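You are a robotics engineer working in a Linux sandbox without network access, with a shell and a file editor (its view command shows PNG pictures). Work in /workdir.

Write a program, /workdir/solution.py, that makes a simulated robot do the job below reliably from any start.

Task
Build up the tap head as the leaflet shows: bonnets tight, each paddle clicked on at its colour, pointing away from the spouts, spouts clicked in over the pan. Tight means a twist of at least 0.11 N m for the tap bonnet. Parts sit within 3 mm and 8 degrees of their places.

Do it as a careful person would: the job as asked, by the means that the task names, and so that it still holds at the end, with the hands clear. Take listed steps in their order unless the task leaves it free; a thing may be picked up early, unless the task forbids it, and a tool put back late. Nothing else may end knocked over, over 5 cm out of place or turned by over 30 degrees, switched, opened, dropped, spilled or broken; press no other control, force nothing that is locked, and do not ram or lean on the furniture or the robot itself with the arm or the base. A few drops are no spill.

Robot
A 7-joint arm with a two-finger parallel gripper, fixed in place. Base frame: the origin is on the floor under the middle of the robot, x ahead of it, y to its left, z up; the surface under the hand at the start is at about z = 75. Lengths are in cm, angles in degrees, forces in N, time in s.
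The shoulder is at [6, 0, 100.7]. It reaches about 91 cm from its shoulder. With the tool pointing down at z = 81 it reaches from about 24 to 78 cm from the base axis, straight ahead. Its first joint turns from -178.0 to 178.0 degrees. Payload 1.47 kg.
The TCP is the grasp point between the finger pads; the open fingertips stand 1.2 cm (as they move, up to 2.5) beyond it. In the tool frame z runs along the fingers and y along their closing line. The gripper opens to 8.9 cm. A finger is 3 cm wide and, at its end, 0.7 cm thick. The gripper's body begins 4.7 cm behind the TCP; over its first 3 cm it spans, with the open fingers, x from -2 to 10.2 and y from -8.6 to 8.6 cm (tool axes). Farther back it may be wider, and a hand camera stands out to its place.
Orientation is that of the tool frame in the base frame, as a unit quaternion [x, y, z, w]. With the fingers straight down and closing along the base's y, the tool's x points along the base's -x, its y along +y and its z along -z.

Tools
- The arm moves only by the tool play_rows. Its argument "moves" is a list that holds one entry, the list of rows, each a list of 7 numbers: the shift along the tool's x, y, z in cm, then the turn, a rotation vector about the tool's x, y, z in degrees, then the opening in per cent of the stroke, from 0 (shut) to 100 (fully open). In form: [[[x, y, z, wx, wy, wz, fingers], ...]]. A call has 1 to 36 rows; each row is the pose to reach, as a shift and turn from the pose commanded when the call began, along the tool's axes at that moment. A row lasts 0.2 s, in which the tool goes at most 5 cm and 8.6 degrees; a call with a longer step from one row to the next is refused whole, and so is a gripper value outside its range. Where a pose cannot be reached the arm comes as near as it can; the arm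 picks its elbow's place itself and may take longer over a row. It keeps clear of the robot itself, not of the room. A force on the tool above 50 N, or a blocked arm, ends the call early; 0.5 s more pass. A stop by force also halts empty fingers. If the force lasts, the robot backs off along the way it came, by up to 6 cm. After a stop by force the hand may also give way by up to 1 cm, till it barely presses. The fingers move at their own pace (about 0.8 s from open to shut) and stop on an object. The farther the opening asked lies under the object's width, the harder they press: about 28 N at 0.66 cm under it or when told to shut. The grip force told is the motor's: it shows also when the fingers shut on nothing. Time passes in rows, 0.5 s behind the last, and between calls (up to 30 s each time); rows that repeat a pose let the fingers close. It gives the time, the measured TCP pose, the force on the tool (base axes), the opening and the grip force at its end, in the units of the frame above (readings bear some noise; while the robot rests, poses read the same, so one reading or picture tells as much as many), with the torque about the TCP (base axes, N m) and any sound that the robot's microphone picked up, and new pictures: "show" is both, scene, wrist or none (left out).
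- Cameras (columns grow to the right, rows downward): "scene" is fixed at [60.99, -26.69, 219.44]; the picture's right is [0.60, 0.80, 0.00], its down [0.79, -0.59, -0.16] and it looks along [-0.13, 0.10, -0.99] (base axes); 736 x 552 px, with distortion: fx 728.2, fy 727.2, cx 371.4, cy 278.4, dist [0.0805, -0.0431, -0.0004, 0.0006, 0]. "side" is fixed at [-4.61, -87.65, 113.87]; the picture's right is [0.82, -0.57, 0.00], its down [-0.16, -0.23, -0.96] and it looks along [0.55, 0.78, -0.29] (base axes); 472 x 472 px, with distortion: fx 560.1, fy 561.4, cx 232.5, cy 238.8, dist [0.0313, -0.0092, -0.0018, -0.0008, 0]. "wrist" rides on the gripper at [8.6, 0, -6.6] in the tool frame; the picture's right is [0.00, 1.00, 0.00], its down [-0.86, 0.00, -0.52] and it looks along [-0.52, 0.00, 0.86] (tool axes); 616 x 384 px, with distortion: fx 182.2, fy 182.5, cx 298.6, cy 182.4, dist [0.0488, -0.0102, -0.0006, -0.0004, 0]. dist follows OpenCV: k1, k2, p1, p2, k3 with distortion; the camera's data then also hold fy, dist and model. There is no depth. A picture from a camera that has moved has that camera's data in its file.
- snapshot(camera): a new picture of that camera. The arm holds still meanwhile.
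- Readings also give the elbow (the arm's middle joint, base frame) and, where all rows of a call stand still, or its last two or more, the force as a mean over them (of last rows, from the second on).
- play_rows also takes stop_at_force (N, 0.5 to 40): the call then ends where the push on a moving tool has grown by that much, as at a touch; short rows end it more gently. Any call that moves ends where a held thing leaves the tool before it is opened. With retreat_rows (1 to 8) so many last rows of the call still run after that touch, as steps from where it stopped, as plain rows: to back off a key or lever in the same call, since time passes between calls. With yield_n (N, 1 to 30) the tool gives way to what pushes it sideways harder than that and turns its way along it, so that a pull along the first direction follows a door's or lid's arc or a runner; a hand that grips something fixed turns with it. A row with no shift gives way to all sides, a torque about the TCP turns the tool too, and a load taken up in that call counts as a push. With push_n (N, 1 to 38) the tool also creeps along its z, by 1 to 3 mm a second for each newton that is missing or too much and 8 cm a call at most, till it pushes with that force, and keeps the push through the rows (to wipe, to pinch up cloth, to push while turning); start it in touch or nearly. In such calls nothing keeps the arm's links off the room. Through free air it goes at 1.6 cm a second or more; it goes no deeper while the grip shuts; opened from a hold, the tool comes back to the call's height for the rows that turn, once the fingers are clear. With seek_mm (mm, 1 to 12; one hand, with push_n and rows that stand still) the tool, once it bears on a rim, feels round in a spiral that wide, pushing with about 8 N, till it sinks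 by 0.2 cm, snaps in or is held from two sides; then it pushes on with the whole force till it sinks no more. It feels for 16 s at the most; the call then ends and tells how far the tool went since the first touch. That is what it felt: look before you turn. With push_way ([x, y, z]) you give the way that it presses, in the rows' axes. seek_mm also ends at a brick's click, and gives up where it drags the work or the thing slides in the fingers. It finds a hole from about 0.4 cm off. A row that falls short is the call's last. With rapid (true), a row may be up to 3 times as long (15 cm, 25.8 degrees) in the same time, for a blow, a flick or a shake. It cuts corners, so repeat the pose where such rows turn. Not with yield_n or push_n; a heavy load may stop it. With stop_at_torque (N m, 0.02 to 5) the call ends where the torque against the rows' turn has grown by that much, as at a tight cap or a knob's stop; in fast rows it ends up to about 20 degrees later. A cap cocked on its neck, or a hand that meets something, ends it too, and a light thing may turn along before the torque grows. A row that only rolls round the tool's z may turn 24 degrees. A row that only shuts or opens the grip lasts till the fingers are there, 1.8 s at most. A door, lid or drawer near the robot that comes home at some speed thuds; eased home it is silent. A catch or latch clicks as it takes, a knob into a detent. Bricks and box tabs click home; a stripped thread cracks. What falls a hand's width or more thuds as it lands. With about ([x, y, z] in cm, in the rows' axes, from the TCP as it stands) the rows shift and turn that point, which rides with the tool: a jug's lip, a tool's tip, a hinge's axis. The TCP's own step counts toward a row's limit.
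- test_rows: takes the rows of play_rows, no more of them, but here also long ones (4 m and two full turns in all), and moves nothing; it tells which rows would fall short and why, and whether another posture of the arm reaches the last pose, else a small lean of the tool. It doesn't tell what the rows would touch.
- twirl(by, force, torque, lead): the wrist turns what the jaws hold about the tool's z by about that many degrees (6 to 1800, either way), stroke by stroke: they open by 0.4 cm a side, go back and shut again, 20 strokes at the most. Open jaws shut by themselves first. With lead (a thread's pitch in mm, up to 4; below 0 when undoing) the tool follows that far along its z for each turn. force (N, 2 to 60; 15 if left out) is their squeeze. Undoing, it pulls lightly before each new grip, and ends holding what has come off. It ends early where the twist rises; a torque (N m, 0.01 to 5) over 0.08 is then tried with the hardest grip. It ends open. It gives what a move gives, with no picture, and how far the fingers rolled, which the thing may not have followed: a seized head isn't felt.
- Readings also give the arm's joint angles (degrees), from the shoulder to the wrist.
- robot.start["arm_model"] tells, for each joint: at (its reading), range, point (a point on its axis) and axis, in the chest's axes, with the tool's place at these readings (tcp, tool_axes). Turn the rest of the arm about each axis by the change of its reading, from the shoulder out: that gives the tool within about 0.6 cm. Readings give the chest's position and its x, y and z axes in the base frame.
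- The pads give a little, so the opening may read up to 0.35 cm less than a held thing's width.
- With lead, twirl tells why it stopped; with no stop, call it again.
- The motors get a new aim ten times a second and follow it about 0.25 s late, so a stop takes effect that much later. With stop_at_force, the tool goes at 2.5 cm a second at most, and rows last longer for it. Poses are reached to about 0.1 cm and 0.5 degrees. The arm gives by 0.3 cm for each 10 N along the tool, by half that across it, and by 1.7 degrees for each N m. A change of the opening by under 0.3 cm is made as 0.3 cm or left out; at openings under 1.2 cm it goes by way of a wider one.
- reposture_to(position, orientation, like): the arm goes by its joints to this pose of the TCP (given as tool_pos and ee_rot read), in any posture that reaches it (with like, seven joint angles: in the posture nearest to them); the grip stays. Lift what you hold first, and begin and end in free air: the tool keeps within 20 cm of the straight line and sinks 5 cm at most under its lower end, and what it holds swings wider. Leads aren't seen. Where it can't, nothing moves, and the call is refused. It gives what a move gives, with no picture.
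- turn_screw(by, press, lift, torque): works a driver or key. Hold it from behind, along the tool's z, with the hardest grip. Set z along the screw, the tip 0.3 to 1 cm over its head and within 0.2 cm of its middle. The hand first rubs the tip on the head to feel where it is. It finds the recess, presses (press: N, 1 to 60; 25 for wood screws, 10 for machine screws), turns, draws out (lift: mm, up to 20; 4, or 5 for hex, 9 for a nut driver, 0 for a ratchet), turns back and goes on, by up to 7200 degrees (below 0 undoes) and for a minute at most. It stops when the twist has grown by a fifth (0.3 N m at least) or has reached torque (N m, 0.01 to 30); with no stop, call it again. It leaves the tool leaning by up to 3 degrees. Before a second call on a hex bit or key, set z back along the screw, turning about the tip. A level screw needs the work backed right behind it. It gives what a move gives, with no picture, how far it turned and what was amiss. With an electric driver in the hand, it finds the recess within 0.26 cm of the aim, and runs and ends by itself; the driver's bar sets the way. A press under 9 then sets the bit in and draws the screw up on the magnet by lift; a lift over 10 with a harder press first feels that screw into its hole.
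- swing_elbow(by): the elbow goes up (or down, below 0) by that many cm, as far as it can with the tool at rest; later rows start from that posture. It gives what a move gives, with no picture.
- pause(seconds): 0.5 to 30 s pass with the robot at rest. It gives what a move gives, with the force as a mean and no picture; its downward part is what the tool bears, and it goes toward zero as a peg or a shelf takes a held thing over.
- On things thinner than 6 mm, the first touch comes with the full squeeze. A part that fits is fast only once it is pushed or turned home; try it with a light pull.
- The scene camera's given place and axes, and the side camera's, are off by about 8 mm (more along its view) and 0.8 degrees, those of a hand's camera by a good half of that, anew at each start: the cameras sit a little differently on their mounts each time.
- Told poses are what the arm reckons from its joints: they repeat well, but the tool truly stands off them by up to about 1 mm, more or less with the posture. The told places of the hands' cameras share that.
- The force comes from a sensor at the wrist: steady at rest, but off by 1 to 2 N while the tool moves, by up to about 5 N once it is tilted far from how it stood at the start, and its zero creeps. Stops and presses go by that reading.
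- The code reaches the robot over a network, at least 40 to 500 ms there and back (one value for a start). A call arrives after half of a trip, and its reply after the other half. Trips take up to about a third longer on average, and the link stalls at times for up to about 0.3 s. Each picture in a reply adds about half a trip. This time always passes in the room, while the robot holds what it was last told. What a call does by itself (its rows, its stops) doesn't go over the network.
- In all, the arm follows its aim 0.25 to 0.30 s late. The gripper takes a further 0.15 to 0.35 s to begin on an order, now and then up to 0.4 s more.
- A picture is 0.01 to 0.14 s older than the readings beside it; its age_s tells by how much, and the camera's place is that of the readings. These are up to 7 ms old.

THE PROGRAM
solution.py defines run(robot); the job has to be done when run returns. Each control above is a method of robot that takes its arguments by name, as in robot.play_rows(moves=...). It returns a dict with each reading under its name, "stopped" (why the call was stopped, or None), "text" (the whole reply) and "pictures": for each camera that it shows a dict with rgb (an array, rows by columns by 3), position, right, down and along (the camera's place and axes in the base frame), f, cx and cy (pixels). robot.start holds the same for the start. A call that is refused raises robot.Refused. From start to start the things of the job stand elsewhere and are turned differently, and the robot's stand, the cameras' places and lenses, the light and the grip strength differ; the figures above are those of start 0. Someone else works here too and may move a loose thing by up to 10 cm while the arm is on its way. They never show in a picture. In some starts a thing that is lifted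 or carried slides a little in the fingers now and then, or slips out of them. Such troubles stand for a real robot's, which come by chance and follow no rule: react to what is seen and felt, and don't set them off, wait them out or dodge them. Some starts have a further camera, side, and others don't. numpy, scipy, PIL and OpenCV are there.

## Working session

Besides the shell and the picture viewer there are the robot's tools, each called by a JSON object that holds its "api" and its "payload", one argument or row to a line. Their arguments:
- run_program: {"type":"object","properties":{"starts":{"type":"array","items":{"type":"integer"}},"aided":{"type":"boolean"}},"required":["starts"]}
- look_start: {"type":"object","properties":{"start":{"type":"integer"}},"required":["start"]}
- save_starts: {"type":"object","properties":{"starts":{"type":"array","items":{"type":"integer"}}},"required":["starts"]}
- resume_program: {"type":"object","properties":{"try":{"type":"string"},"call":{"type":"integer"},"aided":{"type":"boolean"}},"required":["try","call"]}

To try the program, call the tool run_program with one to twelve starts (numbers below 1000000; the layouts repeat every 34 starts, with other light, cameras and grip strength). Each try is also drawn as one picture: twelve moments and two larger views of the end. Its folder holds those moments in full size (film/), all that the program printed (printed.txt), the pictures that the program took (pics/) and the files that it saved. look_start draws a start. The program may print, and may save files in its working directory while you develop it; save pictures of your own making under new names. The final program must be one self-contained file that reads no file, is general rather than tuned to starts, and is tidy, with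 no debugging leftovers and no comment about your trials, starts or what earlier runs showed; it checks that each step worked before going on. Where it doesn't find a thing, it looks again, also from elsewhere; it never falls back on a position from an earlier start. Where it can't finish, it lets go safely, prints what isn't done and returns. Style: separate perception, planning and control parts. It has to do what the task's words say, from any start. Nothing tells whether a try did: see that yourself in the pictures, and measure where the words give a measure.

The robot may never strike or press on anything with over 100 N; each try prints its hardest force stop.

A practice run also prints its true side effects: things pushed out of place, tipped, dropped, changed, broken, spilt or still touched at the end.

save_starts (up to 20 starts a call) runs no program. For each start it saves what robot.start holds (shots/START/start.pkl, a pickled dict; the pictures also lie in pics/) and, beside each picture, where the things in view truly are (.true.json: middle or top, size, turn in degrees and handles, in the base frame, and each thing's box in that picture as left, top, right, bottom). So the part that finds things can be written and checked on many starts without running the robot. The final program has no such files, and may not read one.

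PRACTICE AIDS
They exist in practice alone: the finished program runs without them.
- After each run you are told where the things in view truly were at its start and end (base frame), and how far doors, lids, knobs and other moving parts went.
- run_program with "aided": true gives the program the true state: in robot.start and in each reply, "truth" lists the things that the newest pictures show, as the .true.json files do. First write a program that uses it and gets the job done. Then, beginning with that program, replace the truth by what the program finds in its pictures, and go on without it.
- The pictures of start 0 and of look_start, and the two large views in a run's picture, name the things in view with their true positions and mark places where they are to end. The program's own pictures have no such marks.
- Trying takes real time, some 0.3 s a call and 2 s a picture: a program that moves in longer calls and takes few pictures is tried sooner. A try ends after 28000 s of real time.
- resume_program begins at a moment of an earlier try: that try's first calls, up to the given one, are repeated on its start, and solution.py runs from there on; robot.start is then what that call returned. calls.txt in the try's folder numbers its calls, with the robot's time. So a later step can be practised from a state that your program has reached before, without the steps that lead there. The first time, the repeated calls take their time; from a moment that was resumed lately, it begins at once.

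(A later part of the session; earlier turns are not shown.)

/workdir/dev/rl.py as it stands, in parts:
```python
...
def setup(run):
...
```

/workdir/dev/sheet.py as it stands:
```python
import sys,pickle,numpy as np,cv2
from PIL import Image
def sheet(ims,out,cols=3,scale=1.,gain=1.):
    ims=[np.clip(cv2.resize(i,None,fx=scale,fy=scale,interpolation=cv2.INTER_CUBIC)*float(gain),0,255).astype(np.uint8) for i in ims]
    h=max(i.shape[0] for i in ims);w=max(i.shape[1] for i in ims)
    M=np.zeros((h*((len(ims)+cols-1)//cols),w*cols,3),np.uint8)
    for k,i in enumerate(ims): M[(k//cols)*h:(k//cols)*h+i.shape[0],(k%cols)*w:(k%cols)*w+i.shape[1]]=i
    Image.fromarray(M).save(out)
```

```bash
cd /workdir; cat > /tmp/a.py <<'E'
from rl import *
log,vs,rig,head=setup('034_start217')
for v in vs:
    if v.i in (77,129,147,200):
        print(v.i,[ (t['name'],t['centre'],t['tilt'],t['foot_top_z'],t.get('size')) for t in v.truth if 'grille' in t['name']])
ims=[cv2.resize(v.rgb,None,fx=1.2,fy=1.2) for v in vs if v.i in (77,129,147,200)]
print(len(ims))
im=np.vstack([np.hstack(ims[:2]),np.hstack(ims[2:4])])
cv2.imwrite('v/a.png',im[...,::-1])
E
cp /tmp/a.py dev/t_a.py; dev/py dev/t_a.py
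```

```text
## context 7 (from 20:45 27 Dec): run 023 (12 starts run in parallel, 15 min; 2 were killed hard early, probably memory -> keep <=8 starts per call). Spout can end 5-6 deg off (turns in grip) -> comb it.
dev/resume.py: `python dev/build.py dev/resume.py [dev/exp.py]` + dev/resume.txt ("run step-name-substring") to resume a try with reconstructed Job state.
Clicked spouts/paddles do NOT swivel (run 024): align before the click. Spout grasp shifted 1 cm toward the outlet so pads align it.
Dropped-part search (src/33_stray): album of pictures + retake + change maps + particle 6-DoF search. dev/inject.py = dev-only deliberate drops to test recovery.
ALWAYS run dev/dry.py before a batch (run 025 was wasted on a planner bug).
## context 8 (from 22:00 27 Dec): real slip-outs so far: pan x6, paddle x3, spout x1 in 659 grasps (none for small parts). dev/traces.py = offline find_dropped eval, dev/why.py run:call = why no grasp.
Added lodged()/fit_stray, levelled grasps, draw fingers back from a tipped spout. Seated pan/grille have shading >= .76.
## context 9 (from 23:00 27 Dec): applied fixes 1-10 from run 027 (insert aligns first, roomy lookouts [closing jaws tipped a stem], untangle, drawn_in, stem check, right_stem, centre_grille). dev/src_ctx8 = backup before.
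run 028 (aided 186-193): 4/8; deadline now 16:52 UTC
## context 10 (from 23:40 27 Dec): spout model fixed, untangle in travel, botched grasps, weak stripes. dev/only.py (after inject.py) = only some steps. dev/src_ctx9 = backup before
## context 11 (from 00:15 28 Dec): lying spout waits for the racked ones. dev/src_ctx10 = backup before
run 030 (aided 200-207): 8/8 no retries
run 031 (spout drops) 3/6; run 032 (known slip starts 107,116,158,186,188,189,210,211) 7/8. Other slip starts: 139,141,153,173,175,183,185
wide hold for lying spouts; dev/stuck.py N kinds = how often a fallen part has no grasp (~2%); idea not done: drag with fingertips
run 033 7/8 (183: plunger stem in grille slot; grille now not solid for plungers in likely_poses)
77 [('drip grille', [44.2, 19.0, 76.6], 0, [75.0, 78.2], [23.1, 4.7, 3.2])]
129 [('drip grille', [39.2, 28.7, 76.6], 180, [75.0, 78.2], [23.1, 4.7, 3.2])]
147 [('drip grille', [38.5, 39.7, 77.6], 180, [76.0, 79.2], [23.1, 4.7, 3.2])]
200 [('drip grille', [38.4, 39.7, 77.6], 180, [76.0, 79.2], [23.1, 4.7, 3.2])]
4[ WARN:0@1.563] global loadsave.cpp:1063 imwrite_ Unsupported depth image for selected encoder is fallbacked to CV_8U.
```

View /workdir/v/a.png

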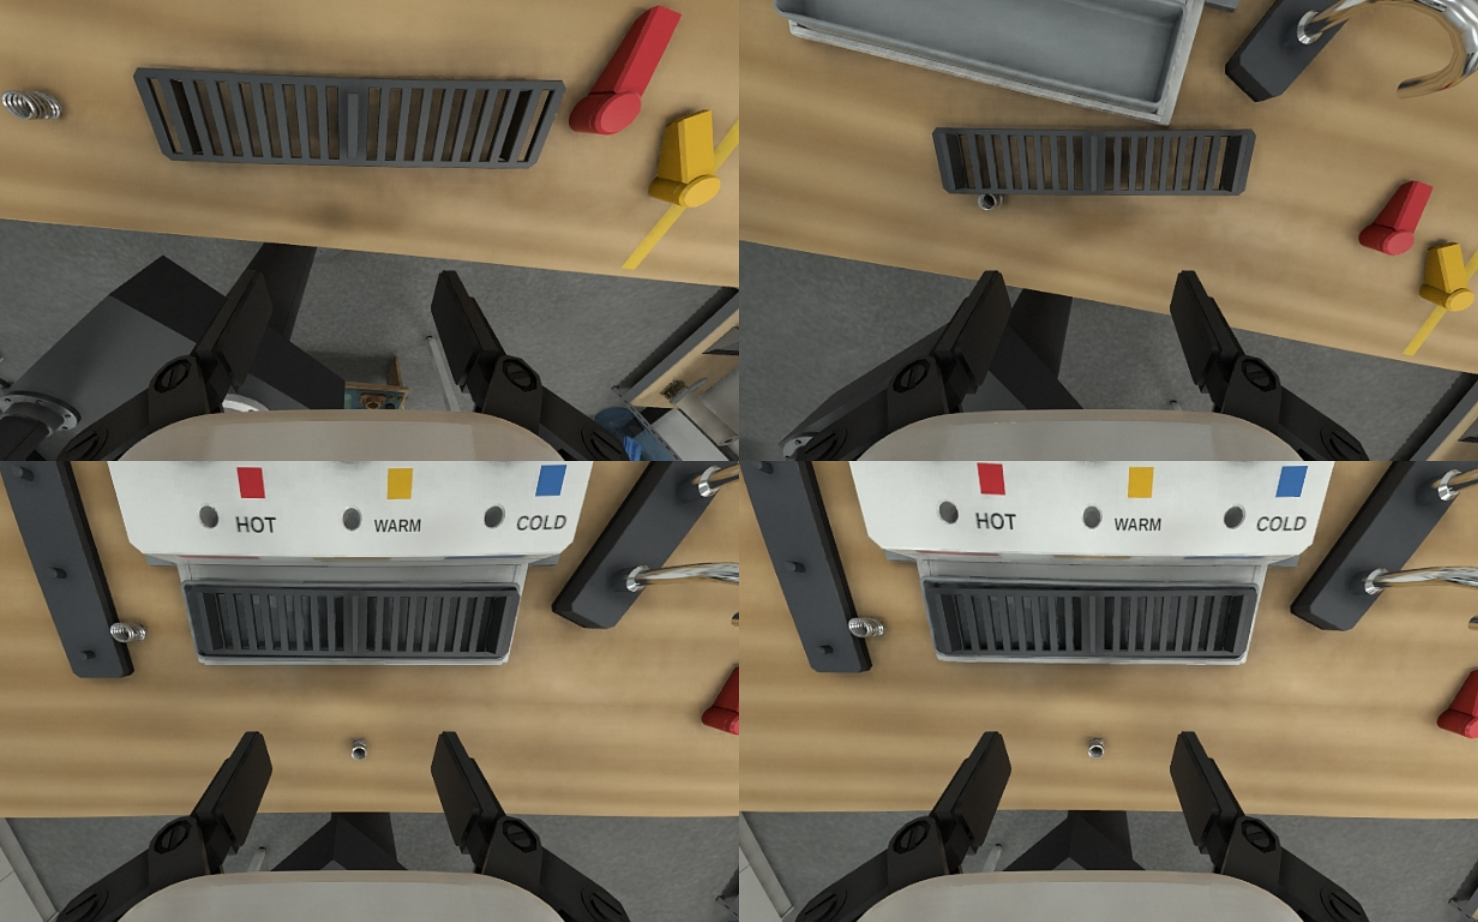

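```bash
cd /workdir && for k in 216 218 219 220 222 223; do echo "=== $k"; grep -E "While|traced" runs/034_start$k/out.txt | cut -c1-170 | head -34; done; cat /tmp/slips.py
```

```text
=== 216
[62] While fitting the pan: INJECTED drop at [-23.  11.  10.]
[78]   traced pan [33. 17. 83.] -> (array([32.1, 17.8, 76. ]), 0, 0.26) true ([31.1, 17.9, 76.0], 0)
[192] While fitting the plunger of the blue valve: the plunger is not where it was
[376] While fitting the bonnet of the blue valve: INJECTED drop at [ 7.  6. 17.]
[387]   traced bonnet [63. 12. 90.] -> (array([61.9,  3.4, 75.9]), 0, 0.57) true ([61.9, 3.2, 75.9], 0)
=== 218
[162] While fitting the plunger of the blue valve: INJECTED drop at [-0. -8. 14.]
[174]   traced plunger [ 50. -13.  86.] -> (array([54.4, -9.9, 75.9]), 98, 0.46) true ([54.7, -9.8, 75.6], 98)
[338] While fitting the spring of the blue valve: the spring is not where it was
[374] While fitting the spring of the blue valve: the arm was stopped: stopped in row 6: the held thing left the tool; the commanded pose is now the measured one
[385]   traced spring [63. 27. 90.] -> (array([62.6, 27.1, 75.8]), 0, 0.03) true ([62.0, 32.1, 75.7], 0)
[462] While fitting the bonnet of the yellow valve: the bonnet is not where it was
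[570] While fitting the red paddle: INJECTED drop at [-1. -2. 17.]
[581]   traced red paddle [50. -8. 90.] -> (array([42.6, -5. , 78.5]), 90, 0.62) true ([42.7, -4.9, 78.6], 89)
[615] While fitting the red paddle: the fingers met something beside the red paddle
[626]   traced red paddle [43. -5. 79.] -> (array([42.7, -5.1, 78.7]), 89, 0.68) true ([42.7, -4.9, 78.6], 89)
[760] While fitting the yellow paddle: INJECTED drop at [ -5. -17.  17.]
[771]   traced yellow paddle [ 47. -23.  90.] -> (array([ 38.1, -18.9,  75.9]), 0, 0.59) true ([38.4, -19.2, 76.0], 90)
[838] While fitting the yellow paddle: the yellow paddle does not show at its place
[848]   traced yellow paddle [52. -4. 84.] -> (array([58.7, -1.2, 76.1]), 90, 0.66) true ([58.5, -1.2, 75.7], 164)
[872] While fitting the yellow paddle: the yellow paddle is not where it was
[882]   traced yellow paddle [59. -1. 76.] -> (array([58.5, -1.4, 76.2]), 164, 0.7) true ([58.5, -1.2, 75.7], 164)
[907] While fitting the yellow paddle: the yellow paddle cannot be got at
[917]   traced yellow paddle [58. -1. 76.] -> (array([58.5, -1.4, 76.2]), 164, 0.77) true ([58.5, -1.2, 75.7], 164)
[942] While fitting the yellow paddle: the yellow paddle cannot be got at
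[952]   traced yellow paddle [58. -1. 76.] -> (array([58.4, -1.4, 76.2]), 164, 0.74) true ([58.5, -1.2, 75.7], 164)
[976] While fitting the yellow paddle: the yellow paddle cannot be got at
=== 219
[83] While fitting the pan: INJECTED drop at [-19.  15.  10.]
[94]   traced pan [36. 16. 83.] -> (array([36.3, 16.3, 76. ]), 0, 0.47) true ([36.3, 16.4, 76.0], 0)
[119] While fitting the pan: the pan is not where it was
[130]   traced pan [36. 16. 76.] -> (array([31.5, 25. , 76. ]), 0, 0.49) true ([31.4, 25.0, 76.0], 0)
[297] While fitting the spring of the yellow valve: INJECTED drop at [-1. 36. 17.]
[308]   traced spring [54. 37. 90.] -> (array([55.4, 31.2, 75.8]), 0, 0.46) true ([55.5, 31.2, 75.7], 0)
[418] While fitting the bonnet of the yellow valve: INJECTED drop at [-4. 19. 17.]
[429]   traced bonnet [52. 20. 90.] -> (array([54.9, 30.2, 75.9]), 0, 0.48) true ([55.0, 30.2, 75.9], 180)
[480] While tightening the bonnet of the yellow valve: the bonnet did not get tight
[522] While tightening the bonnet of the yellow valve: the bonnet did not get tight
[564] While tightening the bonnet of the yellow valve: the bonnet did not get tight
[606] While tightening the bonnet of the yellow valve: the bonnet did not get tight
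[648] While tightening the bonnet of the yellow valve: the bonnet did not get tight
[690] While tightening the bonnet of the yellow valve: the bonnet did not get tight
=== 220
[132] While fitting the plunger of the yellow valve: INJECTED drop at [-8.  7. 13.]
[144]   traced plunger [48. 23. 86.] -> (array([46.4, 24.4, 80. ]), 0, 0.62) true ([46.4, 24.4, 79.9], 0)
[206] While fitting the plunger of the blue valve: INJECTED drop at [ 0. -8. 15.]
[217]   traced plunger [56.  8. 88.] -> (array([61.8,  8.7, 75.9]), 98, 0.57) true ([61.6, 8.8, 75.6], 98)
[289] While fitting the plunger of the blue valve: the plunger was not gripped well
[518] While fitting the bonnet of the yellow valve: INJECTED drop at [-4. 15. 17.]
[529]   traced bonnet [52. 31. 90.] -> (array([55.7, 42.5, 76.6]), 90, 0.38) true ([55.7, 42.5, 76.6], 90)
[558] While fitting the bonnet of the yellow valve: the bonnet was not gripped well
[569]   traced bonnet [56. 43. 77.] -> (array([54.8, 42.8, 76.6]), 90, 0.41) true ([54.9, 42.8, 76.6], 90)
[598] While fitting the bonnet of the yellow valve: the bonnet was not gripped well
[609]   traced bonnet [55. 43. 77.] -> (array([54.6, 42. , 76.6]), 90, 0.43) true ([54.6, 41.9, 76.5], 90)
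[639] While fitting the bonnet of the yellow valve: the arm was stopped: stopped in row 4: the held thing left the tool; the commanded pose is now the measured one
[650]   traced bonnet [55. 42. 79.] -> (array([54.9, 42.1, 76.6]), 90, 0.48) true ([54.8, 42.0, 76.6], 90)
[679] While fitting the bonnet of the yellow valve: the bonnet was not gripped well
[690]   traced bonnet [55. 42. 77.] -> (array([54.8, 42.3, 76.6]), 90, 0.47) true ([54.8, 42.2, 76.5], 90)
[753] While fitting the bonnet of the blue valve: the bonnet was not gripped well
[764]   traced bonnet [55. 42. 77.] -> (array([55. , 41.4, 76.6]), 90, 0.49) true ([55.0, 41.3, 76.5], 90)
[794] While fitting the bonnet of the blue valve: the arm was stopped: stopped in row 3: the held thing left the tool; the commanded pose is now the measured one
[805]   traced bonnet [55. 41. 78.] -> (array([55.3, 41.1, 76.6]), 90, 0.46) true ([55.3, 41.0, 76.5], 90)
[834] While fitting the bonnet of the blue valve: the bonnet was not gripped well
[845]   traced bonnet [55. 41. 77.] -> (array([55.6, 40.9, 76.6]), 90, 0.52) true ([55.5, 40.9, 76.5], 90)
[874] While fitting the bonnet of the blue valve: the bonnet was not gripped well
[885]   traced bonnet [56. 41. 77.] -> (array([54.7, 40.9, 76.6]), 90, 0.45) true ([54.7, 40.9, 76.5], 90)
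[915] While fitting the bonnet of the blue valve: the bonnet was not gripped well
[926]   traced bonnet [55. 41. 77.] -> (array([54.6, 41.4, 76.6]), 90, 0.47) true ([54.6, 41.3, 76.5], 90)
[957] While fitting the bonnet of the blue valve: the arm was stopped: stopped in row 3: the held thing left the tool; the commanded pose is now the measured one
=== 222
[74] While fitting the pan: INJECTED drop at [-13.  11.  10.]
[85]   traced pan [42. 12. 83.] -> (array([41.4, 12.9, 77.1]), 17, 0.36) true ([41.4, 12.8, 77.3], 18)
[127] While fitting the grille: no grille is in sight
[244] While fitting the spring of the red valve: INJECTED drop at [14. 38. 17.]
[255]   traced spring [70. 39. 89.] -> (array([70.6, 43.1, 75.7]), 90, 0.43) true ([70.6, 43.2, 75.7], 90)
[358] While fitting the spring of the blue valve: the spring is not where it was
[421] While fitting the bonnet of the red valve: INJECTED drop at [-2. 15. 17.]
[432]   traced bonnet [54. 16. 90.] -> (array([54.1, 16.9, 75.9]), 0, 0.4) true ([54.1, 16.9, 75.9], 180)
[466] While fitting the bonnet of the red valve: the fingers met something beside the bonnet
[477]   traced bonnet [54. 17. 76.] -> (array([54.1, 16.9, 75.9]), 0, 0.38) true ([54.1, 16.9, 75.9], 180)
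[511] While fitting the bonnet of the red valve: the fingers met something beside the bonnet
[522]   traced bonnet [54. 17. 76.] -> (array([54.1, 16.9, 75.9]), 0, 0.35) true ([54.1, 16.9, 75.9], 180)
[622] While fitting the bonnet of the blue valve: the fingers met something beside the bonnet
[633]   traced bonnet [54. 17. 76.] -> (array([54.1, 16.9, 75.9]), 0, 0.4) true ([54.1, 16.9, 75.9], 180)
[687] While tightening the bonnet of the blue valve: the bonnet did not get tight
[729] While tightening the bonnet of the blue valve: the bonnet did not get tight
[771] While tightening the bonnet of the blue valve: the bonnet did not get tight
[813] While tightening the bonnet of the blue valve: the bonnet did not get tight
[855] While tightening the bonnet of the blue valve: the bonnet did not get tight
[897] While tightening the bonnet of the blue valve: the bonnet did not get tight
=== 223
[97] While fitting the pan: INJECTED drop at [-17.  12.  10.]
[108]   traced pan [ 40. -15.  83.] -> (array([ 39.4, -15.5,  76.5]), 2, 0.51) true ([39.5, -15.4, 76.6], 3)
[296] While fitting the spring of the blue valve: INJECTED drop at [ 1. 15. 17.]
[307]   traced spring [ 55. -25.  89.] -> (array([ 57.6, -25.3,  75.8]), 0, 0.35) true ([57.7, -25.3, 75.7], 90)
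[358] While fitting the spring of the blue valve: the spring does not show at its place
[368]   traced spring [ 37. -41.  82.] -> (array([ 36.9, -40.2,  82.7]), 176, 0.35) true ([37.0, -40.2, 82.7], 90)
[408] While fitting the spring of the blue valve: the fingers met something beside the spring
[419]   traced spring [ 37. -40.  83.] -> (array([ 36.9, -40.2,  82.7]), 180, 0.33) true ([37.0, -40.2, 82.7], 90)
[499] While fitting the spring of the blue valve: the spring does not show at its place
[509]   traced spring [ 37. -41.  82.] -> (array([ 37.3, -40.9,  82.7]), 0, 0.35) true ([37.3, -40.6, 82.7], 158)
[540] While fitting the spring of the blue valve: the spring was not gripped well
[553]   traced spring [ 37. -41.  83.] -> (array([ 37.4, -40.9,  82. ]), 115, 0.34) true ([37.3, -40.1, 82.7], 180)
[788] While fitting the blue paddle: INJECTED drop at [  9. -25.  17.]
[799]   traced blue paddle [ 32. -61.  90.] -> (array([ 32. , -53.4,  76.2]), 164, 0.77) true ([32.2, -53.5, 75.7], 164)
[871] While fitting the blue paddle: the arm was stopped: stopped in row 4: the held thing left the tool; the commanded pose is now the measured one
[882]   traced blue paddle [ 20. -61.  78.] -> (array([ 20.5, -62. ,  76.2]), 164, 0.79) true ([20.6, -61.9, 75.7], 164)
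from rl import *
import glob,os,pickle,re
for d in sorted(glob.glob('runs/0*_start*')):
    if not os.path.exists(d+'/log.pkl') or int(d[5:8])<16 or int(d[5:8]) in (21,): continue
    try: log=pickle.load(open(d+'/log.pkl','rb'))
    except Exception: continue
    out=open(d+'/out.txt').read().splitlines() if os.path.exists(d+'/out.txt') else []
    took={int(m.group(1)):m.group(2) for l in out if (m:=re.match(r'\[(\d+)\]\s+took (\w+ ?(?:paddle)? ?\d?)',l))}
    ev=[]
    for g,(i,name) in enumerate(sorted(took.items())):
        r0=log[i][2]; op=r0['opening']; p0=np.array(r0['tool_pos']); 
        for k in range(i+1,min(i+25,len(log))):
            n,kw,r,w=log[k]
            if 'opening' not in r: continue
            m=kw.get('moves',[[[0]*7]])[0]
            if n=='play_rows' and m[-1][6]*.0887>op: break
            if r['opening']<op-0.35 or 'left the tool' in str(r['stopped']):
                p=np.array(r['tool_pos'])
                ev.append(f"{name.strip()}#{g} t{r['clock']-r0['clock']:.1f} dz{p[2]-p0[2]:.1f} dxy{np.linalg.norm((p-p0)[:2]):.0f} {'ins' if 'insert' in w else ''}"); break
    if ev: print(d[5:],len(took),' | '.join(ev))
```

```bash
cd /workdir && cp /tmp/slips.py dev/slips.py && dev/py dev/slips.py 2>&1 | cut -c1-260; cat src/55_plan.py
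```

```text
018_start107 2 pan 5#0 t4.4 dz5.5 dxy0  | pan 5#1 t7.1 dz7.0 dxy19 
018_start116 15 pan 5#1 t1.9 dz2.6 dxy0  | pan 5#2 t3.2 dz5.4 dxy0 
020_start116 20 red paddle 2#1 t9.2 dz7.3 dxy20  | pan 5#19 t2.2 dz2.4 dxy0 
022_start139 16 pan 0#0 t1.6 dz2.0 dxy0 
022_start141 14 blue paddle 0#13 t5.5 dz4.5 dxy11 
023_start153 18 yellow paddle 0#12 t9.2 dz3.0 dxy14 
023_start158 17 spout 0#16 t12.9 dz6.1 dxy0 
025_start173 9 pan 0#0 t4.2 dz6.8 dxy1  | pan 0#8 t1.6 dz2.0 dxy0 
025_start175 22 pan 0#3 t1.6 dz2.0 dxy0 
027_start183 19 grille 0#1 t4.3 dz4.9 dxy12 
027_start185 29 red paddle 3#13 t2.6 dz5.5 dxy0 
028_start186 2 pan 0#0 t11.3 dz2.0 dxy17 ins
028_start188 19 pan 0#0 t3.1 dz5.5 dxy0  | plunger 0#5 t6.6 dz8.7 dxy51  | spout 0#17 t7.9 dz2.7 dxy0 
028_start189 25 spout 0#15 t10.5 dz6.2 dxy0  | spout 0#20 t10.4 dz6.2 dxy0  | spout 1#22 t37.4 dz1.8 dxy9 ins
031_start210 17 grille 0#2 t2.4 dz5.5 dxy0  | spout 1#5 t1.3 dz2.0 dxy0  | spout 0#10 t7.5 dz2.5 dxy0 
031_start211 10 grille 0#2 t101.8 dz2.6 dxy19 ins
032_start189 20 pan 0#1 t2.7 dz5.6 dxy0 
032_start210 20 spout 0#15 t12.3 dz14.5 dxy2  | spout 0#16 t7.7 dz2.5 dxy0 
033_start175 21 spout 0#15 t9.4 dz2.4 dxy0 
033_start183 10 plunger 0#4 t6.7 dz8.6 dxy39 
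034_start218 23 spring 0#11 t4.5 dz13.9 dxy5 
034_start220 26 bonnet 0#17 t1.2 dz1.8 dxy0  | bonnet 0#21 t1.0 dz1.3 dxy0  | bonnet 0#25 t1.1 dz1.6 dxy0 
034_start223 32 blue paddle 3#25 t1.4 dz1.6 dxy0 
# =============================================================================
# Planning: free space, grasps and routes
# =============================================================================

def skin(solids, spacing):
    """Points spread over the surface of some convex solids."""
    points = []
    for solid in solids:
        lattice = box(*(np.linspace(a, b, 2 + int((b - a) / spacing)) for a, b in zip(solid.min(0), solid.max(0))))
        faces = ConvexHull(solid).equations
        depth = (lattice @ faces[:, :3].T + faces[:, 3]).max(1)
        points += [solid, lattice[(depth < 1e-6) & (depth > -0.4 * spacing)]]
    return np.vstack(points)


@lru_cache(maxsize=None)
def hand_points(opening):
    """Points on the fingers, and on the rest of the hand, in the tool frame."""
    solids = finger_solids(opening)
    return skin(solids[0:3] + solids[4:7], 0.6), skin([solids[3], solids[7]] + HAND_BODY, 1.5)


class Space(Grid):
    """How high things stand on the bench, and how far points stay from them."""
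    MARGINS = np.array([0.0, 0.2, 0.4, 0.8, 1.4, 2.2])
    COLUMN = 12.0                                # radius kept free round the robot's own column

    def __init__(self, stock, shoulder, without):
        super().__init__(stock.head)
        self.shoulder = shoulder
        self.heights = np.zeros(self.SHAPE, np.float32)
        solids = [solid for thing in stock.things if thing is not without for solid in thing.solids]
        for solid in sorted(solids, key=lambda solid: solid[:, 2].max()):
            hull = cv2.convexHull(np.round(self.cells(solid) * 16).astype(np.int32))
            cv2.fillConvexPoly(self.heights, hull, float(solid[:, 2].max() - self.frame.p[2]), shift=4)
        own = self.cover(without.solids if without else [], 1.2)
        self.heights = np.maximum(self.heights, stock.unknown * ~own)
        self.grown = [cv2.dilate(self.heights, disc(2 * round(margin / self.STEP) + 1)) for margin in self.MARGINS]

    def room(self, points, floor=-np.inf, coarse=True):
        """How far the nearest of some points stays from all that rises over a floor."""
        cells = np.round(self.cells(points)).astype(int)
        index = tuple(np.clip(cells[..., 1 - k], 0, self.SHAPE[k] - 1) for k in (0, 1))
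        room = np.full(points.shape[:-1], -1.0)
        for margin, grown in list(zip(self.MARGINS, self.grown))[3 * coarse:]:
            tops = grown[index] + self.frame.p[2]
            room = np.maximum(room, np.minimum(np.where(tops > floor + 0.1, points[..., 2] - tops, 9.0), margin + 0.1))
        column = np.linalg.norm((points - self.shoulder)[..., :2], axis=-1) - self.COLUMN
        return np.minimum(room, np.where(points[..., 2] < self.shoulder[2] - 8, column, 9.0)).min(-1)

    def free_spots(self):
        """Places on the bench, inside the station, with nothing near."""
        free = cv2.distanceTransform((self.heights < 0.2).astype(np.uint8), cv2.DIST_L2, 5) * self.STEP
        spots = [self.frame.at([x, y, 0]) for x in np.arange(-16, 14, 2.0) for y in np.arange(-36, 37, 2.0)]
        return [(spot, float(lookup(free, self.cells(spot[None]))[0])) for spot in spots
                if 36 < np.linalg.norm((spot - self.shoulder)[:2]) < 62]


@dataclass(frozen=True)
class Hold:
    """A way to take a part, told in the level frame that it rests in."""
    width: float                                 # between the pads
    squeeze: float                               # how far under its width the jaws are sent
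    edge: tuple                                  # best and greatest height at which the pads' edge meets it
    yaws: tuple                                  # headings of the tool
    pitches: tuple
    offsets: tuple = (0.0,)                      # of the part from the middle of the pads
    at: tuple = (0, 0, 0)                        # the point of the part that it is taken at
    slack: tuple = (0,)                          # turns that the closing jaws may give it
    gaps: tuple = (1.6, 0.7)                     # how much wider than the part the jaws are on the way down
    tip_to: float = None                         # the pitch at which it is set down, if the hand is to tip it over


ALL_ROUND = tuple(range(0, 360, 10))
LEANS = (0, 12, -12, 24, 36, 48)
OFF_MIDDLE = (0.0, 0.5, -0.5, 0.9, -0.9)
UNHOOK = Pose.flat(0, 0, -3.0)                   # draws a finger out of the arch of a spout that was stood up


def paddle_tipping(*yaws):
    return [Hold(5.83, 0.7, (0.12, 0.45), yaws, (0, -8, 8), (-0.6, -0.3), at=(1.83, 0, 0.95), tip_to=62)]


def spout_lying(side):
    """By its leg, to stand it up; or by its collar, its arch or its whole width, to lay it down elsewhere."""
    return [Hold(1.0, 1.0, (0.12, 0.3), (-90 * side,), (62, 55), (-1.5,), at=(0, 0, 3.5), tip_to=-28),
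            Hold(1.6, 1.0, (0.15, 0.55), (90, 270), (0, 15, -15), OFF_MIDDLE[:3], at=(0, 0, 1.9))] \
        + [Hold(1.5, 1.5, (0.12, 0.45), (90 - side * angle, 270 - side * angle), (0, 15, -15), at=arch_point(angle, 2.75))
           for angle in (45, 90, 135)] \
        + [Hold(7.0, 0.9, (0.12, 0.45), (90, 270), (0, 15, -15), OFF_MIDDLE[:3], at=(-3.0, 0, 4.3))]


HOLDS = {                                        # for each rest; only the very first hold serves to fit the part
    PAN: [[Hold(5.6, 1.3, (1.0, 1.4), (90, 270), (0, 10, -10)),
           Hold(5.6, 1.3, (1.65, 1.65), (90, 270), (0,), gaps=(0.6,))]],
    GRILLE: [[Hold(0.6, 0.6, (1.9, 2.4), (0, 180), (0, 10, -10, 20, -20)),
              Hold(4.7, 0.7, (0.5, 1.2), (90, 270), (0, 10, -10))]],
    PLUNGER: [[Hold(0.6, 0.6, (2.6, 3.2), ALL_ROUND, LEANS, OFF_MIDDLE)],
              [Hold(0.6, 0.6, (0.08, 0.15), (90,), (-16, -10, -22), (1.5,), at=(0, 0, 4.1), tip_to=70),
               Hold(1.6, 0.5, (0.15, 0.6), (90, 270), LEANS, OFF_MIDDLE + (1.3, -1.3), at=(0, 0, 0.5)),
               Hold(0.6, 0.6, (0.1, 0.36), (90, 270), LEANS, (0.0, 1.4, -1.4), at=(0, 0, 2.8)),
               Hold(4.65, 0.6, (0.1, 0.35), (0, 180), LEANS, (0.0, 1.2, -1.2), at=(0, 0, 2.3))]],
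    SPRING: [[Hold(1.4, 0.7, (0.7, 1.1), ALL_ROUND, LEANS, OFF_MIDDLE + (1.15, -1.15))],
             [Hold(1.4, 0.7, (0.12, 0.45), (90, 270), (0,), (-1.0, -0.6), at=(0, 0, 0.75), tip_to=62),
              Hold(1.4, 0.7, (0.12, 0.55), (90, 270), LEANS, OFF_MIDDLE + (1.3, -1.3), at=(0, 0, 0.75)),
              Hold(1.5, 0.7, (0.3, 1.05), (0, 180), LEANS, OFF_MIDDLE + (1.2, -1.2), at=(0, 0, 0.75)),
              Hold(1.95, 0.9, (0.2, 0.8), (20, 45, 70, 110, 135, 160, 200, 225, 250, 290, 315, 340), LEANS, OFF_MIDDLE,
                   at=(0, 0, 0.75))]],
    BONNET: [[Hold(3.14, 1.3, (0.4, 1.1), ALL_ROUND, LEANS, OFF_MIDDLE)]],
    PADDLE: [[Hold(2.16, 1.3, (0.3, 1.0), (180, 173, 187, 0, 7, -7), LEANS + (-24,), OFF_MIDDLE),
              Hold(1.6, 0.7, (0.2, 0.7), (0, 180), LEANS + (-24,), OFF_MIDDLE, at=(3.2, 0, 0)),
              Hold(5.83, 0.7, (0.15, 0.55), (90, 270), LEANS, OFF_MIDDLE, at=(1.83, 0, 0)),
              Hold(2.16, 0.7, (0.3, 1.0), (20, -20, 160, 200, 35, -35, 145, 215), LEANS, OFF_MIDDLE)]]
    + [tipping + [Hold(width, 0.7, (0.3, 1.0), (0, 180), LEANS, OFF_MIDDLE, at=(0, 0, 0.95))]
       for tipping, width in ((paddle_tipping(90), 1.9), (paddle_tipping(270), 1.9), (paddle_tipping(90, 270), 2.16))],
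    SPOUT: [[Hold(1.0, 1.0, (4.5, 4.5), (180,), (0,), (1.0,), slack=(0, 8, -8, 16, -16))], spout_lying(1), spout_lying(-1)],
}


@dataclass(frozen=True)
class Grasp:
    tool: Pose                                   # the tool in the part's frame, once it is held
    opening: float                               # on the way down to it
    cost: float
    rest: np.ndarray                             # how the part is turned when set down from this grasp
    hold: Hold
    slack: float
    fits: bool                                   # good enough to fit the part with

    def on(self, pose):
        """Where the tool goes to take a part at a pose."""
        return Pose(pose.p, about_z(self.slack) @ pose.R) @ self.tool

    def levelled(self, pose, flat):
        """For a part that leans: the tool meets it at the same point, but turned as if it lay flat."""
        tool = pose.inverse() @ (flat @ self.tool).shifted(pose.at(self.hold.at) - flat.at(self.hold.at))
        return replace(self, tool=tool, rest=self.rest @ self.tool.R @ tool.R.T, slack=0.0, fits=False)


def pinch(yaw, pitch, offset, tips, width):
    """The tool round the vertical through the origin, with the lowest corner of its pads at a height."""
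    R = tool_axes(yaw, pitch)
    end = np.array([offset, 0.0, fingertip_reach(width)])
    lowest = np.array([-1.5 * np.sign(pitch), 0.0, end[2]])
    return Pose(np.r_[-(R @ end)[:2], tips - (R @ lowest)[2]], R)


def pad_rise(pitch, offset):
    """How much higher than their lowest corner the pads meet a part."""
    return (1.5 + offset * np.sign(pitch)) * abs(np.sin(np.radians(pitch)))


@lru_cache(maxsize=None)
def all_grasps(kind, rest):
    """The grasps that the holds of a part allow in one of its rests."""
    lying, grasps = kind.rests[rest], []
    for rank, hold in enumerate(HOLDS[kind][rest]):
        best, highest = hold.edge
        for yaw, pitch, offset, slack in product(hold.yaws, hold.pitches, hold.offsets, hold.slack):
            rise = pad_rise(pitch, offset)
            skew = 0 if kind.round else abs(wrap(4 * yaw)) / 4
            cost = 4 * rank + abs(pitch - hold.pitches[0]) / 15 + abs(offset - hold.offsets[0]) + (abs(slack) + skew) / 15
            low = max(best - 0.4 * rise, min(best, 0.15))
            if low + rise > highest:
                continue
            for tips in (low, highest - rise) if highest - rise > low + 0.2 else (low,):
                tool = lying.inverse() @ pinch(yaw, pitch, offset, tips, hold.width).shifted(lying.at(hold.at) * [1, 1, 0])
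                left = tool_axes(yaw, hold.tip_to or pitch) @ tool.R.T
                grasps += [Grasp(tool, hold.width + gap, cost + 3 * (tips - low) + (1.6 - gap) / 2, left, hold, slack,
                                 fits=rest == rank == 0) for gap in hold.gaps]
    return grasps


def grasps_of(thing):
    """All grasps of a part as it lies. One that leans on something is not tipped before it has been laid flat."""
    grasps, flat = all_grasps(thing.kind, thing.rest), thing.settled(BENCH_Z).pose
    if flat.R[2] @ thing.pose.R[2] > np.cos(np.radians(8)):
        return grasps
    plain = [grasp for grasp in grasps if grasp.hold.tip_to is None]
    return [grasp.levelled(thing.pose, flat) for grasp in plain] + [replace(grasp, cost=grasp.cost + 3) for grasp in plain]


class Planner:
    """Plans for the bench as it is known, leaving out the part in question."""

    def __init__(self, kinematics, stock, without=None):
        self.kin, self.stock = kinematics, stock
        self.space = Space(stock, kinematics.shoulder, without)

    def strain(self, pose, opening, floor):
        """What a tool pose costs for want of room; infinite where the hand would touch something."""
        fingers, body = hand_points(round(opening, 1))
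        body_room = self.space.room(pose.at(body))
        finger_room = self.space.room(pose.at(fingers), floor, coarse=False)
        if body_room < 0.3 or finger_room < 0.04:
            return np.inf
        return 4 * max(0.9 - finger_room, 0) + 0.6 * (2.3 - body_room) ** 2 + (self.kin.polar(pose)[5] / 180 - 1) ** 2

    def reaches(self, *poses, roll=Kinematics.MOST_ROLL):
        """Whether the arm gets to some poses with its wrist clear of things."""
        for pose in poses:
            angles = self.kin.solve(pose)
            if angles is None or abs(angles[6]) > roll \
                    or self.space.room(self.kin.forward(angles)[1][4] + ring(6.0, -6.0)) < 0.5:
                return False
        return True

    def grasps(self, thing):
        """The grasps of a part that have room and are in reach, the best first."""
        options = grasps_of(thing)
        queue = [(grasp.cost, False, k) for k, grasp in enumerate(options)]
        heapq.heapify(queue)
        while queue:
            cost, weighed, k = heapq.heappop(queue)
            pose = options[k].on(thing.pose)
            if weighed:
                if self.reaches(pose, hover_over(thing, pose)):
                    yield options[k]
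            elif self.kin.may_reach(pose):
                width = options[k].hold.width
                tips = pose.at(face(1.5, width / 2, fingertip_reach(width)))[:, 2].min()
                floor = tips + 0.3 if thing.witnesses else min(thing.bottom, tips - 0.1)
                strain = self.strain(pose, options[k].opening, floor)
                botches = self.stock.botches(options[k].hold, pose)
                if np.isfinite(strain) and botches < 2:
                    heapq.heappush(queue, (cost + strain + 2 * botches, True, k))

    def best_goal(self, grasp, goals, suits=lambda pose: True):
        """Of some (cost, pose) for a held part, the best that suits and that the hand can bring it down to, or None."""
        ranked = [(cost + self.strain(pose @ grasp.tool, grasp.hold.width + 0.8, np.inf), pose) for cost, pose in goals]
        for cost, pose in sorted(ranked, key=lambda entry: entry[0]):
            if np.isfinite(cost) and self.reaches(pose @ grasp.tool, (pose @ grasp.tool).raised(6.0)) and suits(pose):
                return pose
        return None

    def to_place(self, thing, place):
        """(grasp, the part's pose at its place) for fitting it in one go, or None."""
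        turns = range(0, 360, 15) if thing.kind.round else (0, 180) if thing.kind in (PAN, GRILLE) else (0,)
        goals = [(0.0, place @ Pose.flat(0, 0, 0, yaw)) for yaw in turns]
        for grasp in islice(self.grasps(thing), 30 if thing.upright else 0):
            goal = grasp.fits and self.best_goal(grasp, goals)
            if goal:
                return grasp, goal
        return None

    def to_free_spot(self, thing):
        """(grasp, the part's pose elsewhere) for setting it down where it is easier to take, or None."""
        plans = ((grasp, self.free_goal(thing, grasp)) for grasp in islice(self.grasps(thing), 8))
        return next((plan for plan in plans if plan[1]), None)

    def free_goal(self, thing, grasp):
        """A pose in which a held part can be set down, or None. One that is to lie must then be easy to stand up."""
        def suits(pose):
            lying = Thing(thing.kind, pose).settled(BENCH_Z)
            if lying.upright:
                return thing.kind is not SPOUT or self.reaches((pose @ grasp.tool @ UNHOOK).raised(4.0))
            return any(other.hold.tip_to for other in islice(self.grasps(lying), 1))

        places = self.rack_holes() if thing.kind is SPOUT and grasp.rest[2, 2] > 0.5 else self.bench_spots(thing, grasp)
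        return next(filter(None, (self.best_goal(grasp, goals, suits) for goals in islice(places, 40))), None)

    def bench_spots(self, thing, grasp):
        """For one free spot after another, the best first, the (cost, pose) in which a held part has room there."""
        points = skin(thing.kind.solids, 1.0) @ grasp.rest.T
        foot = -points[:, 2].min() * UP
        spots = [(np.linalg.norm(spot - thing.pose.p) / 25 + max(8 - free, 0), spot)
                 for spot, free in self.space.free_spots() if free > 3 and np.linalg.norm((spot - thing.pose.p)[:2]) > 3]
        for _, spot in sorted(spots, key=lambda entry: entry[0])[::3]:
            spins = {yaw: about_z(heading(spot - self.kin.shoulder) + yaw) for yaw in range(-180, 180, 20)}
            goals = [(0 if thing.kind.round else abs(yaw) / 60, Pose(spot + foot, spin @ grasp.rest))
                     for yaw, spin in spins.items() if self.space.room(spot + foot + points @ spin.T, spot[2]) > 1.4]
            if goals:
                yield goals

    def rack_holes(self):
        """For each hole of the rack, the (cost, pose) in which a spout has room there and can be taken again."""
        arch = np.vstack(SPOUT_SOLIDS[3:])
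        for rack, hole in product(self.stock.racks, RACK_HOLES):
            poses = [rack.pose @ Pose.flat(0, hole, RACK_FLOOR, yaw) for yaw in range(0, 360, 15)]
            yield [(0.0, pose) for pose in poses
                   if self.space.room(pose.at(arch)) > 0.8 and any(self.grasps(Thing(SPOUT, pose)))]

    def lookout(self, points, height, axes, mount, shun=()):
        """A tool pose with the hand camera some height over some points, turned as near to some axes as can be.

        It keeps away from the camera places that are to be shunned, and from those with something in the way.
        """
        middle = points.mean(0)
        outward = unit((middle - self.kin.shoulder) * [1, 1, 0])
        turned = [axes] + [tool_axes(heading(outward) + 180 + yaw, pitch)
                           for pitch in (5, 20, 40) for yaw in (0, 25, -25, 50, -50, 90, -90, 130, -130)]
        places = []
        for (back, side), rise in product(((0, 0), (3, 0), (-3, 0), (0, 3), (0, -3), (6, 0), (-6, 0), (5, 5), (5, -5),
                                           (10, 0), (15, 0)), (0, 3, 7)):
            place = middle + (height + rise) * UP - back * outward + side * np.cross(UP, outward)
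            hidden = self.space.room(np.linspace(middle, place, 25)[8:], coarse=False) < 0.6
            known = sum(np.linalg.norm(place - other) < 2.5 for other in shun)
            places.append((np.hypot(back, side) / 2 + rise / 4 + 3 * hidden + 4 * known, place))
        options = [(cost + np.linalg.norm(turn_vector(R @ axes.T)) / 90, Pose(place - R @ mount.p, R))
                   for R in turned for cost, place in places]
        for _, pose in sorted(options, key=lambda entry: entry[0]):
            x, y, z = (pose @ mount).local(points).T
            if (np.abs(x) < 1.2 * z).all() and (y > -0.85 * z).all() and (y < 0.3 * z).all() \
                    and self.kin.may_reach(pose) and self.roomy(pose) and self.reaches(pose):
                return pose
        raise Trouble("no pose to look from")

    def clear(self, poses, openings, load=(), tight=()):
        """Whether the hand, at some openings and with the points of its load, keeps well off all things.

        Right over some tight poses less room will do.
        """
        hands = [hand_points(round(opening, 1)) for opening in openings]
        points = np.vstack([fingers[::3] for fingers, _ in hands] + [hands[-1][1], *load])
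        for pose in poses:
            aside = min([np.abs(pose.at(points[::20]) - end.at(points[::20]))[:, :2].max() for end in tight], default=99)
            if self.space.room(pose.at(points), coarse=aside > 3) < min(1.45, 0.25 + 0.2 * aside):
                return False
        return True

    def roomy(self, pose):
        """Whether the hand keeps well off all things at a pose, however wide its jaws are."""
        return self.clear([pose], [0.0, 4.0, FULL_OPENING])

    def route(self, start, goal, wrist, opening, load=()):
        """A path that goes up as far as needed, sweeps round the robot and comes straight down."""
        for tight, height, (inner, outer) in product(((), (start, goal)), (0, 10, 13, 17, 22, 28, 34),
                                                     ((0, 99), (34, 64), (40, 52))):
            ends = [pose.at_height(max(pose.p[2], BENCH_Z + height)) for pose in (start, goal)]
            vias = [self.kin.within(pose, inner, outer) for pose in ends]
            for first, last in ((ends[0], ends[1]), (start, ends[1]), (ends[0], goal), (start, goal)):
                sweep = self.kin.sweep([first, *vias, last], wrist)
                if self.clear(sweep[::-1], [opening], load, tight) and self.reaches(first, *sweep[::-4], roll=np.inf):
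                    return cornered(line(start, first), sweep, line(last, goal))
        raise Trouble("no free way for the arm")


def hover_over(thing, grasp_pose):
    """The pose above a grasp from which the hand camera sees the part beyond the fingertips."""
    tips = grasp_pose.at([0, 0, 2.5])[2]
    return grasp_pose.raised(thing.top + 4.0 - tips)
```

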